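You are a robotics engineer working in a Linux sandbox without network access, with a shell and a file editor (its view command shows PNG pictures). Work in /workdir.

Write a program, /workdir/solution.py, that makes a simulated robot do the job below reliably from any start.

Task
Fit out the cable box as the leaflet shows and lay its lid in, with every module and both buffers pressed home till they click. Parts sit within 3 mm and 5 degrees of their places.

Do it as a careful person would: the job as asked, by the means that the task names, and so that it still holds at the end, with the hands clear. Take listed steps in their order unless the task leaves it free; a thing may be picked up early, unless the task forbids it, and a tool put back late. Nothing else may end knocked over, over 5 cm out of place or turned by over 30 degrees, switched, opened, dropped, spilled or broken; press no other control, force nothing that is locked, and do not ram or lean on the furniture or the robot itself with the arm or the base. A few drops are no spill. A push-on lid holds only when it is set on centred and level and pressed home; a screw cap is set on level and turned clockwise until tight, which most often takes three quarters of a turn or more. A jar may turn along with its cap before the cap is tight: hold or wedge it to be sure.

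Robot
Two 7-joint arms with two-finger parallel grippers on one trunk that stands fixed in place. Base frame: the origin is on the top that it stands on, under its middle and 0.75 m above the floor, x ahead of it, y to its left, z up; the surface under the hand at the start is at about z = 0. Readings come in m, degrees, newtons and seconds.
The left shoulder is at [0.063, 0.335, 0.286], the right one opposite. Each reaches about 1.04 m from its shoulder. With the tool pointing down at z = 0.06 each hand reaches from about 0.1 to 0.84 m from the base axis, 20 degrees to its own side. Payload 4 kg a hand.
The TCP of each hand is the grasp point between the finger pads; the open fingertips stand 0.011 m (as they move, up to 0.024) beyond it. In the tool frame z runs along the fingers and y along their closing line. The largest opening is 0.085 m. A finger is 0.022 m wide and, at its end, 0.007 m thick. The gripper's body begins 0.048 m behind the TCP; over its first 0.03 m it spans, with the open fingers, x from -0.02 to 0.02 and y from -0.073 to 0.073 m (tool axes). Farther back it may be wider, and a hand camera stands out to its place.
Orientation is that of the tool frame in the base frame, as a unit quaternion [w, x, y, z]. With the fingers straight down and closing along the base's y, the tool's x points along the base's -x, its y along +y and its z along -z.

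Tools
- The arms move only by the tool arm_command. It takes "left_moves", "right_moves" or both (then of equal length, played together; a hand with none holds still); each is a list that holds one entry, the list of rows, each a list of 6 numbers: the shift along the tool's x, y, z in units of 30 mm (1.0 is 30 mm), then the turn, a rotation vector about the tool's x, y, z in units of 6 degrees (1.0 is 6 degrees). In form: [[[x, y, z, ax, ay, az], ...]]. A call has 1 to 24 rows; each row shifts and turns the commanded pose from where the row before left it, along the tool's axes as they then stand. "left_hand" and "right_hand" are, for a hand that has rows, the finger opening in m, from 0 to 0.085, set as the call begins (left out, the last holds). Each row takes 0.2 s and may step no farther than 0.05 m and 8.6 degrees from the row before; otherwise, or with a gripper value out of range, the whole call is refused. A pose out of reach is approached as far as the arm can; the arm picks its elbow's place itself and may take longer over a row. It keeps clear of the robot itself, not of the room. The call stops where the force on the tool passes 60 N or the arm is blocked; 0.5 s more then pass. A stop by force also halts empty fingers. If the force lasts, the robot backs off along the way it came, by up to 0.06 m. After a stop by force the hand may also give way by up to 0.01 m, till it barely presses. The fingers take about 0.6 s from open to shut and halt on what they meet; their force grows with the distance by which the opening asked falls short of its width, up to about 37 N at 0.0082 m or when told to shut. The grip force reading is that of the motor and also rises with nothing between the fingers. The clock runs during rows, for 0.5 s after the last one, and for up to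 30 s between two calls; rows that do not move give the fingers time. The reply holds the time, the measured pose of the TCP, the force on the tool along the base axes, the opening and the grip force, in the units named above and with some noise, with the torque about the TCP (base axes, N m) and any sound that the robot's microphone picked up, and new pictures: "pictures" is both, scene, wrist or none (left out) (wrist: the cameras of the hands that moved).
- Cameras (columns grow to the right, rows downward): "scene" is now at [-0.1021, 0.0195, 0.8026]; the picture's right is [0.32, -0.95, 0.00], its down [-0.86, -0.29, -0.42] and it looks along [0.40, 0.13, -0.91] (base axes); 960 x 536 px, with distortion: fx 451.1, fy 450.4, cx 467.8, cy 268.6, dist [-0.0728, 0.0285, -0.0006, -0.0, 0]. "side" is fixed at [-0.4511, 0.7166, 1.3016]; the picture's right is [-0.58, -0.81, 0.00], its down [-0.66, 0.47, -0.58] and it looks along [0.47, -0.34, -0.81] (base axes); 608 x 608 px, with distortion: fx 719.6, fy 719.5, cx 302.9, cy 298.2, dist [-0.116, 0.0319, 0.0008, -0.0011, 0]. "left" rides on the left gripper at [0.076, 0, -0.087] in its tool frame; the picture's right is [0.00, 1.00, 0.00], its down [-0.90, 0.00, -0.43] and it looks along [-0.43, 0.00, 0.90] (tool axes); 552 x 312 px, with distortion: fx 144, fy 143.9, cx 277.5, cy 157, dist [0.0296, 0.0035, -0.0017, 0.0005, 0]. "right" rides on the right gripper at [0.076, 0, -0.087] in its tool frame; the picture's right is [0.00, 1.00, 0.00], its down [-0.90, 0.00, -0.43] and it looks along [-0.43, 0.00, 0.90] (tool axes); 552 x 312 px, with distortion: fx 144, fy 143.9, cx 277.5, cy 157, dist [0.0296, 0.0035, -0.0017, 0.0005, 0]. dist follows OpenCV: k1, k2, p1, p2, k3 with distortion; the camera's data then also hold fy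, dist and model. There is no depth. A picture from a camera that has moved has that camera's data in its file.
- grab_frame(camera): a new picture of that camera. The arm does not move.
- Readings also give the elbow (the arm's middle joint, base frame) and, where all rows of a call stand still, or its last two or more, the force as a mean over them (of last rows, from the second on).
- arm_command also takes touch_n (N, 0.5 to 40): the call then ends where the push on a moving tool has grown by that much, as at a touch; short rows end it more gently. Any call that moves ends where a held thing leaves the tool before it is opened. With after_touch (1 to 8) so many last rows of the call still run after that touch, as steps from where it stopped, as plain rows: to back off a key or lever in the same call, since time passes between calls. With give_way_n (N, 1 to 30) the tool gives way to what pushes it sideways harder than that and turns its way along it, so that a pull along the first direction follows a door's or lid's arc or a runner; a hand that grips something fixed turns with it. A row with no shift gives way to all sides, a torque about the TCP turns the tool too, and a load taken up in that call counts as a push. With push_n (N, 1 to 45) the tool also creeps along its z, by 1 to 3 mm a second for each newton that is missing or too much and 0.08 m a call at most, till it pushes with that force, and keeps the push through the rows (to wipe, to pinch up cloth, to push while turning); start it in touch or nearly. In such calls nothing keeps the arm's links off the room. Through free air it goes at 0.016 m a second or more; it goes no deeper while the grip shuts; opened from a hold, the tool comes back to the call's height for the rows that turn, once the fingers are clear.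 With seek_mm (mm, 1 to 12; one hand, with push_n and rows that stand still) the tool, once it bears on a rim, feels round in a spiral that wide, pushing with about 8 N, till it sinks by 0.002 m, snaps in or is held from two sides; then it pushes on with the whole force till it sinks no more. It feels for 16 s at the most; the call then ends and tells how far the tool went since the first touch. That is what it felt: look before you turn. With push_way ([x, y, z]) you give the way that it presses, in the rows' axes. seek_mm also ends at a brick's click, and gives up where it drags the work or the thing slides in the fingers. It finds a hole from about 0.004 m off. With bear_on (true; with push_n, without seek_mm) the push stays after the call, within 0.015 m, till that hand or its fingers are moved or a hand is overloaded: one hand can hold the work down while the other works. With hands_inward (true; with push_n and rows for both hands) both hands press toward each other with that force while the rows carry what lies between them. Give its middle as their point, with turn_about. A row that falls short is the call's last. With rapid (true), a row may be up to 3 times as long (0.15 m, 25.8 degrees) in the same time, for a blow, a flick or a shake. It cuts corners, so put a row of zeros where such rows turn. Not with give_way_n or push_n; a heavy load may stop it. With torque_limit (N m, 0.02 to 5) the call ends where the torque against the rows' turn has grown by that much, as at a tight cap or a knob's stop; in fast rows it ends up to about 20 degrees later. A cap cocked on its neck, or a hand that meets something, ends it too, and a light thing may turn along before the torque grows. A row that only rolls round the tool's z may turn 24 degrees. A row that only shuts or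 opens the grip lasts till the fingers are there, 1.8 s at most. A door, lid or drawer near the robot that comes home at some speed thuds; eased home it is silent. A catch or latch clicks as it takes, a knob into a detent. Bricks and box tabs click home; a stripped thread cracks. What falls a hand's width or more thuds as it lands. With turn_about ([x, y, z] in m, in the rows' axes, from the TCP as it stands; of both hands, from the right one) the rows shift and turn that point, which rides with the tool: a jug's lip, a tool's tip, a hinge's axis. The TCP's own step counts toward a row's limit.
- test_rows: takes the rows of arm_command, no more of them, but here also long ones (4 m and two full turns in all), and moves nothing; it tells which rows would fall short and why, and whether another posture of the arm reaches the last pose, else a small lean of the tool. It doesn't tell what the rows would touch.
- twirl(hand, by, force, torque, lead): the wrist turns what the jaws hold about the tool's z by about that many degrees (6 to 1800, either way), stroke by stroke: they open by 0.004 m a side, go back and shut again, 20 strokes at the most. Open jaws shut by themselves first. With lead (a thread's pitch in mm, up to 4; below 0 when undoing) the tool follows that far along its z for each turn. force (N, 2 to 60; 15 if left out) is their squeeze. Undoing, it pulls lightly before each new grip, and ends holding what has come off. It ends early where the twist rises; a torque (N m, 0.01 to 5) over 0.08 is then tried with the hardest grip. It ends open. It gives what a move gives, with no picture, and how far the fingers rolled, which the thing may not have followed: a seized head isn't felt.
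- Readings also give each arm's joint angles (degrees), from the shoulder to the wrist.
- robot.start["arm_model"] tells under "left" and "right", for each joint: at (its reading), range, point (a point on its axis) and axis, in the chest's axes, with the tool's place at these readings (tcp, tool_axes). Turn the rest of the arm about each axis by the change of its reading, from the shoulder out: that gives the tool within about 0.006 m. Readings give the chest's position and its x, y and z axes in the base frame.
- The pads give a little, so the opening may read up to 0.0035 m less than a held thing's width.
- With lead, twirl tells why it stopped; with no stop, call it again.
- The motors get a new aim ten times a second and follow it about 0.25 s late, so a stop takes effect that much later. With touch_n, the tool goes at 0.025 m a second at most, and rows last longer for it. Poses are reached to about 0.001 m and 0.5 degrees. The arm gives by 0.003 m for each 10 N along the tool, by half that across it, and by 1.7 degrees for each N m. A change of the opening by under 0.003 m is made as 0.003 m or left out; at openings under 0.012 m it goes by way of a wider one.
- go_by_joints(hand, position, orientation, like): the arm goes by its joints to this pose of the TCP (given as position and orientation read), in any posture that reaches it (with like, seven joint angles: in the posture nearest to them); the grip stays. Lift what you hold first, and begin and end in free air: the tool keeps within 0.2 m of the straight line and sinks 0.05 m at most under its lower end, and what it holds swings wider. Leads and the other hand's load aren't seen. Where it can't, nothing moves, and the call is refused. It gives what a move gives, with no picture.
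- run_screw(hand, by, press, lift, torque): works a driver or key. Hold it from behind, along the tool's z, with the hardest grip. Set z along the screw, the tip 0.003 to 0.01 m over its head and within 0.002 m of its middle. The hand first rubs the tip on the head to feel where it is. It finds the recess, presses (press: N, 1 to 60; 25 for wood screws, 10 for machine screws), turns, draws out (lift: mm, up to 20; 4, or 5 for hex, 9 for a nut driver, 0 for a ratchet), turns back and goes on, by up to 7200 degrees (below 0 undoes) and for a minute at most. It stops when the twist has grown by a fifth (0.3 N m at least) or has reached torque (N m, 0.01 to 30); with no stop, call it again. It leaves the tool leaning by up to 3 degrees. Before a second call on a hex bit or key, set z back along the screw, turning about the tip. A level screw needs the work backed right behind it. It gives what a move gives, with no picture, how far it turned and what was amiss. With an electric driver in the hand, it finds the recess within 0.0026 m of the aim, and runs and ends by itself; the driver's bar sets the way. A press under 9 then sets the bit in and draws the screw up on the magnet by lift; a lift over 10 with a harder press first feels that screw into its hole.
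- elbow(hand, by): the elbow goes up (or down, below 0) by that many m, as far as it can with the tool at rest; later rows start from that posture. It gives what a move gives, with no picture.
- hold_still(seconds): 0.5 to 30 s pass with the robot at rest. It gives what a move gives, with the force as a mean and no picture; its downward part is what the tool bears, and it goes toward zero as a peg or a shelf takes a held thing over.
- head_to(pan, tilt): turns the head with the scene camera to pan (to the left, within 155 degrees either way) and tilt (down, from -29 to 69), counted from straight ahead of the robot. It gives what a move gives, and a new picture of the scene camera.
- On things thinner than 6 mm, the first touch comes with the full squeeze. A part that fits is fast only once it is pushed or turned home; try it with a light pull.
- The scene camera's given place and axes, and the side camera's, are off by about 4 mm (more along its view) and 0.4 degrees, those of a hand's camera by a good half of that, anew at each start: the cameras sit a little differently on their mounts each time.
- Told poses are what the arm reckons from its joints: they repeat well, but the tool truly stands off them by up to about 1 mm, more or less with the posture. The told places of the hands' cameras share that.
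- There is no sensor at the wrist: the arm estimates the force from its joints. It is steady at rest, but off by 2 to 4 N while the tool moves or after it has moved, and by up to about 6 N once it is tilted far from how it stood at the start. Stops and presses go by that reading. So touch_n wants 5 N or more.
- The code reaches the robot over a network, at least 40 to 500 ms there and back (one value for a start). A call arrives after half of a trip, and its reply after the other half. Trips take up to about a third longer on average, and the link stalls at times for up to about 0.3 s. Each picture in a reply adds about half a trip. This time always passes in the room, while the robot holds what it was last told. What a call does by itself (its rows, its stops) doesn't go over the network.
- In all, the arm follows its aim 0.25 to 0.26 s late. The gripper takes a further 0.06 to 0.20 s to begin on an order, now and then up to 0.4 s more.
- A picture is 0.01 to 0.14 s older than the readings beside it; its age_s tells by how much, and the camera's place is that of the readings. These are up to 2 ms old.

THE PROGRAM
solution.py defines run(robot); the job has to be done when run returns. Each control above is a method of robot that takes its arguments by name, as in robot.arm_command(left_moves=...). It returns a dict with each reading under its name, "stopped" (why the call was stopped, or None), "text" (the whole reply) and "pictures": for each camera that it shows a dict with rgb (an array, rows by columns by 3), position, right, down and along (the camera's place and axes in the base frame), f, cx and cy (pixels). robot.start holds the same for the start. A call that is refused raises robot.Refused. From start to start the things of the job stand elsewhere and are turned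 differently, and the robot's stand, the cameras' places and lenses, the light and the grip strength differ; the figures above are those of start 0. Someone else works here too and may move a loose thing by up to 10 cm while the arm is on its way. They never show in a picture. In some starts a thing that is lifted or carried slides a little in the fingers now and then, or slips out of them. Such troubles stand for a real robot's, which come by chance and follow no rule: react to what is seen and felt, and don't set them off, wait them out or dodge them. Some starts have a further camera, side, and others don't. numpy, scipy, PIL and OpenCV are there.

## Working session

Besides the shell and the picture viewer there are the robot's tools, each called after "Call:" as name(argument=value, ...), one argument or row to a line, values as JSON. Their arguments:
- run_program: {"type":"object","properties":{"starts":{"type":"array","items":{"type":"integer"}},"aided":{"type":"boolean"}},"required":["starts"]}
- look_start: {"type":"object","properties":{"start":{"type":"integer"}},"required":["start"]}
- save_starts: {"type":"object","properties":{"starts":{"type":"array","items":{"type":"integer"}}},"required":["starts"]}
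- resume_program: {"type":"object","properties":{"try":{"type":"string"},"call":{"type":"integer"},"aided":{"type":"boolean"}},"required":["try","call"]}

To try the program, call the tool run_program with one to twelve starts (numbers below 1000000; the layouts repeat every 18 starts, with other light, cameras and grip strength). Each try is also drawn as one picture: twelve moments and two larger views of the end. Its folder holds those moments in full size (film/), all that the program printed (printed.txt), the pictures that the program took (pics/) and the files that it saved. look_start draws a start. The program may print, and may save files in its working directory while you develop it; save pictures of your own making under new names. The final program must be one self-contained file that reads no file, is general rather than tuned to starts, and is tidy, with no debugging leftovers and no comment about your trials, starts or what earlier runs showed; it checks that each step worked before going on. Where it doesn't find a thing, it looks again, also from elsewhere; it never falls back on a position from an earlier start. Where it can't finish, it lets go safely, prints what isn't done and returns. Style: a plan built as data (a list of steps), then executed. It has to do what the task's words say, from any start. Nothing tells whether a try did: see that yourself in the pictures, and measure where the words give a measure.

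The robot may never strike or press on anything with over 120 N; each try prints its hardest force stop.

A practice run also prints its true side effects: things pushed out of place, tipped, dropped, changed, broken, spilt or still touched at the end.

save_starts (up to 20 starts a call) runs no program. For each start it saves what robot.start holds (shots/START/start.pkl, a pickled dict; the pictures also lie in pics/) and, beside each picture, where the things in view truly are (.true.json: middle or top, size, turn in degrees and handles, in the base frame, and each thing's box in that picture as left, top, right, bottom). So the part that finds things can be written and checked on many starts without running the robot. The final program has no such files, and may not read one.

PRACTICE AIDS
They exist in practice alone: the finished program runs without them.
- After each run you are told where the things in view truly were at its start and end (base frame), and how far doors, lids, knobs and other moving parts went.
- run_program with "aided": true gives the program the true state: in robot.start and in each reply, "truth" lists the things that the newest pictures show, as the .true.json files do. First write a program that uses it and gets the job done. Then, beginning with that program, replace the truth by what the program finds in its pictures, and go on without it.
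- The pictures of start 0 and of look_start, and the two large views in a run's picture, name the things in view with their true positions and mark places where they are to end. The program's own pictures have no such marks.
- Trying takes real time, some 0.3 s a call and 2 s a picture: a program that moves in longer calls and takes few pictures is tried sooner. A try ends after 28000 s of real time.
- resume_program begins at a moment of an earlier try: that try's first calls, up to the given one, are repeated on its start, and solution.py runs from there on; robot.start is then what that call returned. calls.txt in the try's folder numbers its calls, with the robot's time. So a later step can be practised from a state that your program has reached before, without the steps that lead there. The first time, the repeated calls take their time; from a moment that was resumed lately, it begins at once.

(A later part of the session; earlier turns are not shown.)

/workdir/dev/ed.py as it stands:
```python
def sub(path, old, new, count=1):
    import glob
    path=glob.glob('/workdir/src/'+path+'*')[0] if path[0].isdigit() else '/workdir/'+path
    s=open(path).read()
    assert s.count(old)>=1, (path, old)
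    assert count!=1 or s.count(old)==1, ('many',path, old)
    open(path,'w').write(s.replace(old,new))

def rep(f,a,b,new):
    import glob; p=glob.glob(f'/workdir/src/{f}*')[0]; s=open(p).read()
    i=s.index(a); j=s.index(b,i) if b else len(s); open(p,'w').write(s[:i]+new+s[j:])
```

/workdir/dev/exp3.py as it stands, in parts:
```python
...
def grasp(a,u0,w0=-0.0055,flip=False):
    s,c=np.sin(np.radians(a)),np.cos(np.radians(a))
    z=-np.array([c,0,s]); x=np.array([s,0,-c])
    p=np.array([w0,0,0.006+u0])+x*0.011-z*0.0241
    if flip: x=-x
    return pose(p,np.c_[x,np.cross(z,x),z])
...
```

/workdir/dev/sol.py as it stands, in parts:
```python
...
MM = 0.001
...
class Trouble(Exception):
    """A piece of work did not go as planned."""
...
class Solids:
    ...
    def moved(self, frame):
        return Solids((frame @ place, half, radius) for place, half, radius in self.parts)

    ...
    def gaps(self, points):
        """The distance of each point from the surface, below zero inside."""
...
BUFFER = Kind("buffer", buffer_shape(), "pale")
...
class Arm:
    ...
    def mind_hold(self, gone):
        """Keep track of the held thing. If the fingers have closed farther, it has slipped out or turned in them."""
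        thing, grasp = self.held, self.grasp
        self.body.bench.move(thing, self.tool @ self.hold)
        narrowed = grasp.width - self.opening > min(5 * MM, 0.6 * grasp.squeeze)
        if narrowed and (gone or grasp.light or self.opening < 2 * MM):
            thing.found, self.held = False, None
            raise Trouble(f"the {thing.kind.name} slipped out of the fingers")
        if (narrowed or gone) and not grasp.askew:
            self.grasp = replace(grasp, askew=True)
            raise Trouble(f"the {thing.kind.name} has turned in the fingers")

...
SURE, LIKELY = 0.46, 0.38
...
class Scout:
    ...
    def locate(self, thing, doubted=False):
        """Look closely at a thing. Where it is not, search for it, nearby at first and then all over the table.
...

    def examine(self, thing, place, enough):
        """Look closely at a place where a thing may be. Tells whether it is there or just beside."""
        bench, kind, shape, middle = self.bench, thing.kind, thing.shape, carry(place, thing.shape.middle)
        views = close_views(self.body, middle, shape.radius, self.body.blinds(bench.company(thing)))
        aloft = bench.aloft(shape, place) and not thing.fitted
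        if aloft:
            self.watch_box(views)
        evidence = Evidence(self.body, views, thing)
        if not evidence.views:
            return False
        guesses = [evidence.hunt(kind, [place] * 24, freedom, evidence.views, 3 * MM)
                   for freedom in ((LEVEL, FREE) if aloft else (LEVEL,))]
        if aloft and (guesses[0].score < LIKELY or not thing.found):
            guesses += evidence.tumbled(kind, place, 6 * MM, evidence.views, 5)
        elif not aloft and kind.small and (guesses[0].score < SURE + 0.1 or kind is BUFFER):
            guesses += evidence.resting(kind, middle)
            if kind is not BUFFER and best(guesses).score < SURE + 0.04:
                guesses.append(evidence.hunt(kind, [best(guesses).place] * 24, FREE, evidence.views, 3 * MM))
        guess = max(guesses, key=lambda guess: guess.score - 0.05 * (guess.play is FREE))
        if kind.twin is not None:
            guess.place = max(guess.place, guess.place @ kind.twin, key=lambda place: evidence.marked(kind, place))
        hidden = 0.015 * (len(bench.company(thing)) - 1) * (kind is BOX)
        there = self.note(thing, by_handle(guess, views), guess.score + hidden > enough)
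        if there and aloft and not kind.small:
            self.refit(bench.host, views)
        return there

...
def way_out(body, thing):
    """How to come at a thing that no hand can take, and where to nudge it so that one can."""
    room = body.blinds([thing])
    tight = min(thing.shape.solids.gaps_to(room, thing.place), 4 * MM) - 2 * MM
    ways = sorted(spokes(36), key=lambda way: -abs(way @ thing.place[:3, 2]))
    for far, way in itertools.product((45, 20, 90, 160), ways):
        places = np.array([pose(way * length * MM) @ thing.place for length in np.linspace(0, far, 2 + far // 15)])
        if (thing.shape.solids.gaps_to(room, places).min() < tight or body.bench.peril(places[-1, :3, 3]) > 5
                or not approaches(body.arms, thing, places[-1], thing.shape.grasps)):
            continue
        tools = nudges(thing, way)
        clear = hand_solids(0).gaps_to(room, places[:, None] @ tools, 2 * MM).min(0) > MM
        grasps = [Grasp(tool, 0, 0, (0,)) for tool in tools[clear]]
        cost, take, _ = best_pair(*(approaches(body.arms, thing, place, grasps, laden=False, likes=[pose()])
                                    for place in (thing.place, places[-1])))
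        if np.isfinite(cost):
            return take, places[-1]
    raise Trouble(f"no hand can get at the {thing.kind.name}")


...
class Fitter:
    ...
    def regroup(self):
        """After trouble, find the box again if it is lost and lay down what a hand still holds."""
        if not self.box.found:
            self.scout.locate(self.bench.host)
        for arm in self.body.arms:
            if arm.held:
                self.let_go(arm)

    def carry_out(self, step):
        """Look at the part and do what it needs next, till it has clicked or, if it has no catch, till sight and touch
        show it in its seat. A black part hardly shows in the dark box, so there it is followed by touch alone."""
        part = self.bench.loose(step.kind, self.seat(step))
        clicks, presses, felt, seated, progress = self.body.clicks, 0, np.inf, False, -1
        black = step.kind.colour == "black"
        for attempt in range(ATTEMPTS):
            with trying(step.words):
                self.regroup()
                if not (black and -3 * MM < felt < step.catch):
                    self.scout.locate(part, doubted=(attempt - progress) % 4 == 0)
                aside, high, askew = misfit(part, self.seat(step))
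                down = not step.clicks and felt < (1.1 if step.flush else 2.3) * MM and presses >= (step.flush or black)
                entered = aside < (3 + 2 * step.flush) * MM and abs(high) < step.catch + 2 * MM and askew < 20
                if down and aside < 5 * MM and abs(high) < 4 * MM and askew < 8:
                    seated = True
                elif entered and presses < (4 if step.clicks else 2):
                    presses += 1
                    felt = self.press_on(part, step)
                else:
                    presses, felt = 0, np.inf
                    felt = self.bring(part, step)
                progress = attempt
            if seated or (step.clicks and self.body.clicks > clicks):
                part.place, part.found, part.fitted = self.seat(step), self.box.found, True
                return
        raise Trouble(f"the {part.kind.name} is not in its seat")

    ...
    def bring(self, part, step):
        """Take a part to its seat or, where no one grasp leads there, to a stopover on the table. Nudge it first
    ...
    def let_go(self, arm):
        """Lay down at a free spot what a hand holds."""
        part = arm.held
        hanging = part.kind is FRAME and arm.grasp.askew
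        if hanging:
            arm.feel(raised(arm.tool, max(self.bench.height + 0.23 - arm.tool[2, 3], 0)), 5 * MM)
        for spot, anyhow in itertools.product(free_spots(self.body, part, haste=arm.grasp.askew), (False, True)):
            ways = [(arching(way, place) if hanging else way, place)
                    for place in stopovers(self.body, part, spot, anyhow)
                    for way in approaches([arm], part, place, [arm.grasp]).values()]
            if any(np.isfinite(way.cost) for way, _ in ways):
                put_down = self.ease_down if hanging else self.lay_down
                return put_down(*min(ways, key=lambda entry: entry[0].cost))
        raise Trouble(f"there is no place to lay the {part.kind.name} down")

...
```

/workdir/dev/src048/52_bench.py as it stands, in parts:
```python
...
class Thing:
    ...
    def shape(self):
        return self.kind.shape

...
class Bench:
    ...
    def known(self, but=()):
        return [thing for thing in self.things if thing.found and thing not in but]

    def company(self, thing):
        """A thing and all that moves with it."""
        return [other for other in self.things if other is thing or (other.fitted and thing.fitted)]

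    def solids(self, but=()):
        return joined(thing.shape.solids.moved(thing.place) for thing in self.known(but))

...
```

View /workdir/dev/a.png

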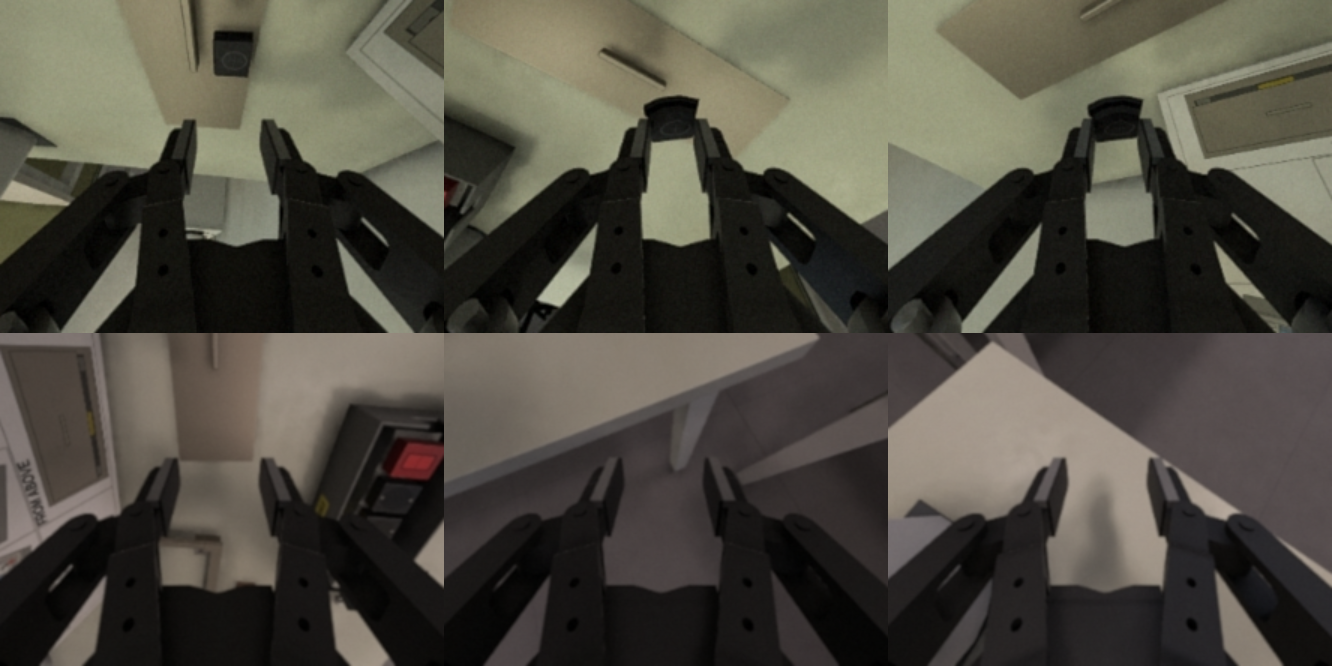

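```bash
cd /workdir/dev && python - <<'EOF'
from ed import sub, rep
sub('55','''        """Keep track of the held thing. If the fingers have closed farther, it has slipped out or turned in them."""''','''        """Keep track of the held thing. If the fingers have closed farther, it has slipped out, turned or bowed."""''')
sub('55','''        if narrowed and (gone or grasp.light or self.opening < 2 * MM):''','''        if narrowed and not grasp.light and (gone or self.opening < 2 * MM):''')
sub('55','''has turned in the fingers")''','''has shifted in the fingers")''')
sub('75','''        """After trouble, find the box again if it is lost and lay down what a hand still holds."""
        if not self.box.found:
            self.scout.locate(self.bench.host)
        for arm in self.body.arms:
            if arm.held:
                self.let_go(arm)
''','''        """After trouble, find the box again if it is lost and lay down what a hand still holds. A light grasp gives
        no sure sign of a loss, so a part that is then missing is taken to have dropped where the trouble began."""
        if not self.box.found:
            self.scout.locate(self.bench.host)
        for arm in self.body.arms:
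            if part := arm.held:
                last = part.place
                self.let_go(arm)
                if arm.grasp.light and not self.scout.examine(part, part.place, LIKELY):
                    part.place, part.found = last, False
''')
sub('75','''        """Lay down at a free spot what a hand holds."""''','''        """Lay down at a free spot what a hand holds, a grommet rather on edge than flat."""''')
sub('75','''key=lambda entry: entry[0].cost))
        raise Trouble(f"there is no place''','''key=lambda entry: entry[0].cost + 3 * abs(entry[1][2, 0])))
        raise Trouble(f"there is no place''')
sub('70','''    for far, way in itertools.product((45, 20, 90, 160), ways):''','''    for far, way in itertools.product((45, 20, 90, 160) if thing.kind is BUFFER else (20, 45, 90, 160), ways):''')
sub('64','''    def examine(self, thing, place, enough):''','''    def check_round(self, thing):
        """Find afresh the loose things next to a thing, since they may have been moved."""
        bench = self.bench
        for other in bench.known([thing, *bench.company(bench.host)]):
            if other.shape.solids.moved(other.place).gaps(thing.middle) < 50 * MM:
                self.locate(other)

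    def examine(self, thing, place, enough):''')
sub('75','''                    presses, felt = 0, np.inf
                    felt = self.bring(part, step)
''','''                    presses, felt = 0, np.inf
                    if self.nudging or attempt == progress + 2:
                        self.scout.check_round(part)
                    felt = self.bring(part, step)
''')
EOF
cd ..; awk 'length>120{print FILENAME": "FNR}' src/*.py; sed -n '/def known/,/^$/p;/def company/,/^$/p;/def host/,/^$/p' src/52_bench.py; cd dev; python build.py harness resume x_two x_place
```

```text
    def host(self):
        """The box or, once it is on, the frame."""
        return self.the(FRAME if self.the(FRAME).fitted else BOX)

    def known(self, but=()):
        return [thing for thing in self.things if thing.found and thing not in but]

    def company(self, thing):
        """A thing and all that moves with it."""
        return [other for other in self.things if other is thing or (other.fitted and thing.fitted)]
```

Call:
resume_program(
  try="051_start158",
  call=298,
)

```text
start 158: the program ran to its end; ended at 2007 s after 569 calls; force stops 0; side effects: none; picture: runs/055_start158/film.png
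truly, at the start (base frame, m): cable box middle [0.179, 0.135, 0.028], turned 84.0 degrees; cord grommet middle [0.286, 0.419, 0.014], turned -28.0 degrees; cord grommet middle [0.223, 0.398, 0.014], turned -83.0 degrees; flap frame middle [0.465, 0.356, 0.01], turned -96.0 degrees; flap lid middle [0.414, -0.092, 0.008], turned 92.0 degrees; switch module middle [0.255, -0.16, 0.015], turned 126.0 degrees; socket module middle [0.177, -0.103, 0.015], turned -112.0 degrees; socket module middle [0.206, -0.263, 0.015], turned 175.0 degrees; charger module middle [0.209, -0.355, 0.015], turned 155.0 degrees; data module middle [0.056, -0.146, 0.015], turned 20.0 degrees; lid buffer middle [0.302, 0.502, 0.005], turned -149.0 degrees; lid buffer middle [0.153, 0.366, 0.005], turned 85.0 degrees; buffer holder middle [0.338, 0.37, 0.005], turned -97.0 degrees; cable box leaflet middle [0.624, 0.074, 0.131], turned -97.0 degrees
truly, at the end (base frame, m): cable box middle [0.179, 0.135, 0.028], turned 84.0 degrees; cord grommet middle [0.195, 0.292, 0.042], turned 84.0 degrees; cord grommet middle [0.162, -0.023, 0.042], turned 84.0 degrees; flap frame middle [0.465, 0.356, 0.01], turned -96.0 degrees; flap lid middle [0.375, -0.128, 0.008], turned 90.0 degrees; switch module middle [0.156, 0.026, 0.024], turned 84.0 degrees; socket module middle [0.161, 0.081, 0.024], turned -96.0 degrees; socket module middle [0.167, 0.136, 0.024], turned 84.0 degrees; charger module middle [0.172, 0.191, 0.023], turned -96.0 degrees; data module middle [0.178, 0.245, 0.024], turned -96.0 degrees; lid buffer middle [0.302, 0.502, 0.005], turned -149.0 degrees; lid buffer middle [0.153, 0.366, 0.005], turned 85.0 degrees
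the fingers did not close on the grommet as they should.
the fingers did not close on the grommet as they should.
the fingers did not close on the grommet as they should.
the fingers met something on their way round the grommet.
the grommet has shifted in the fingers.
the grommet has shifted in the fingers.
```

```bash
cd /workdir && ls
```

```text
__pycache__
dev
pics
runs
shots
solution.py
src
start0
```

```bash
cd /workdir && cat dev/ev.sh && ls -d tries/* runs/* 2>/dev/null | tail -5; wc -l dev/src/*.py src/*.py 2>/dev/null
```

```text
#!/bin/bash
# ev.sh run from to [width]: events only
grep -n "^ note\|^PRINT\|^ move \|^ wayout\|^ hold\|^ misfit\|^ entered\|^STEP\|^ top\|^ boxshift\|heard" /workdir/runs/$1/log.txt | awk -F: -v a=$2 -v b=$3 '$1>=a && $1<=b' | sed -e "s/ q \[[^]]*\]//" -e "s/'//g" -e 's/shown \([0-9]*\) /n\1 /' -e 's/| yaw //g' -e 's/ tilt / /g' -e 's/ score 0.00//' -e 's/While trying to [^:]*://' -e 's/ stopped.*//' -e 's/ cpu.*}//' | cut -c1-${4:-130}
runs/052_start158
runs/053_start158
runs/054_start158
runs/055_start158
runs/zz
   103 src/10_geometry.py
   107 src/20_solids.py
   246 src/25_shapes.py
   122 src/30_view.py
   133 src/35_fit.py
    62 src/40_chain.py
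   110 src/45_planner.py
    50 src/50_leaflet.py
   105 src/52_bench.py
   240 src/55_arm.py
    84 src/60_survey.py
   308 src/62_search.py
   196 src/64_scout.py
   222 src/70_grasps.py
   372 src/75_work.py
    39 src/80_plan.py
  2499 total
```

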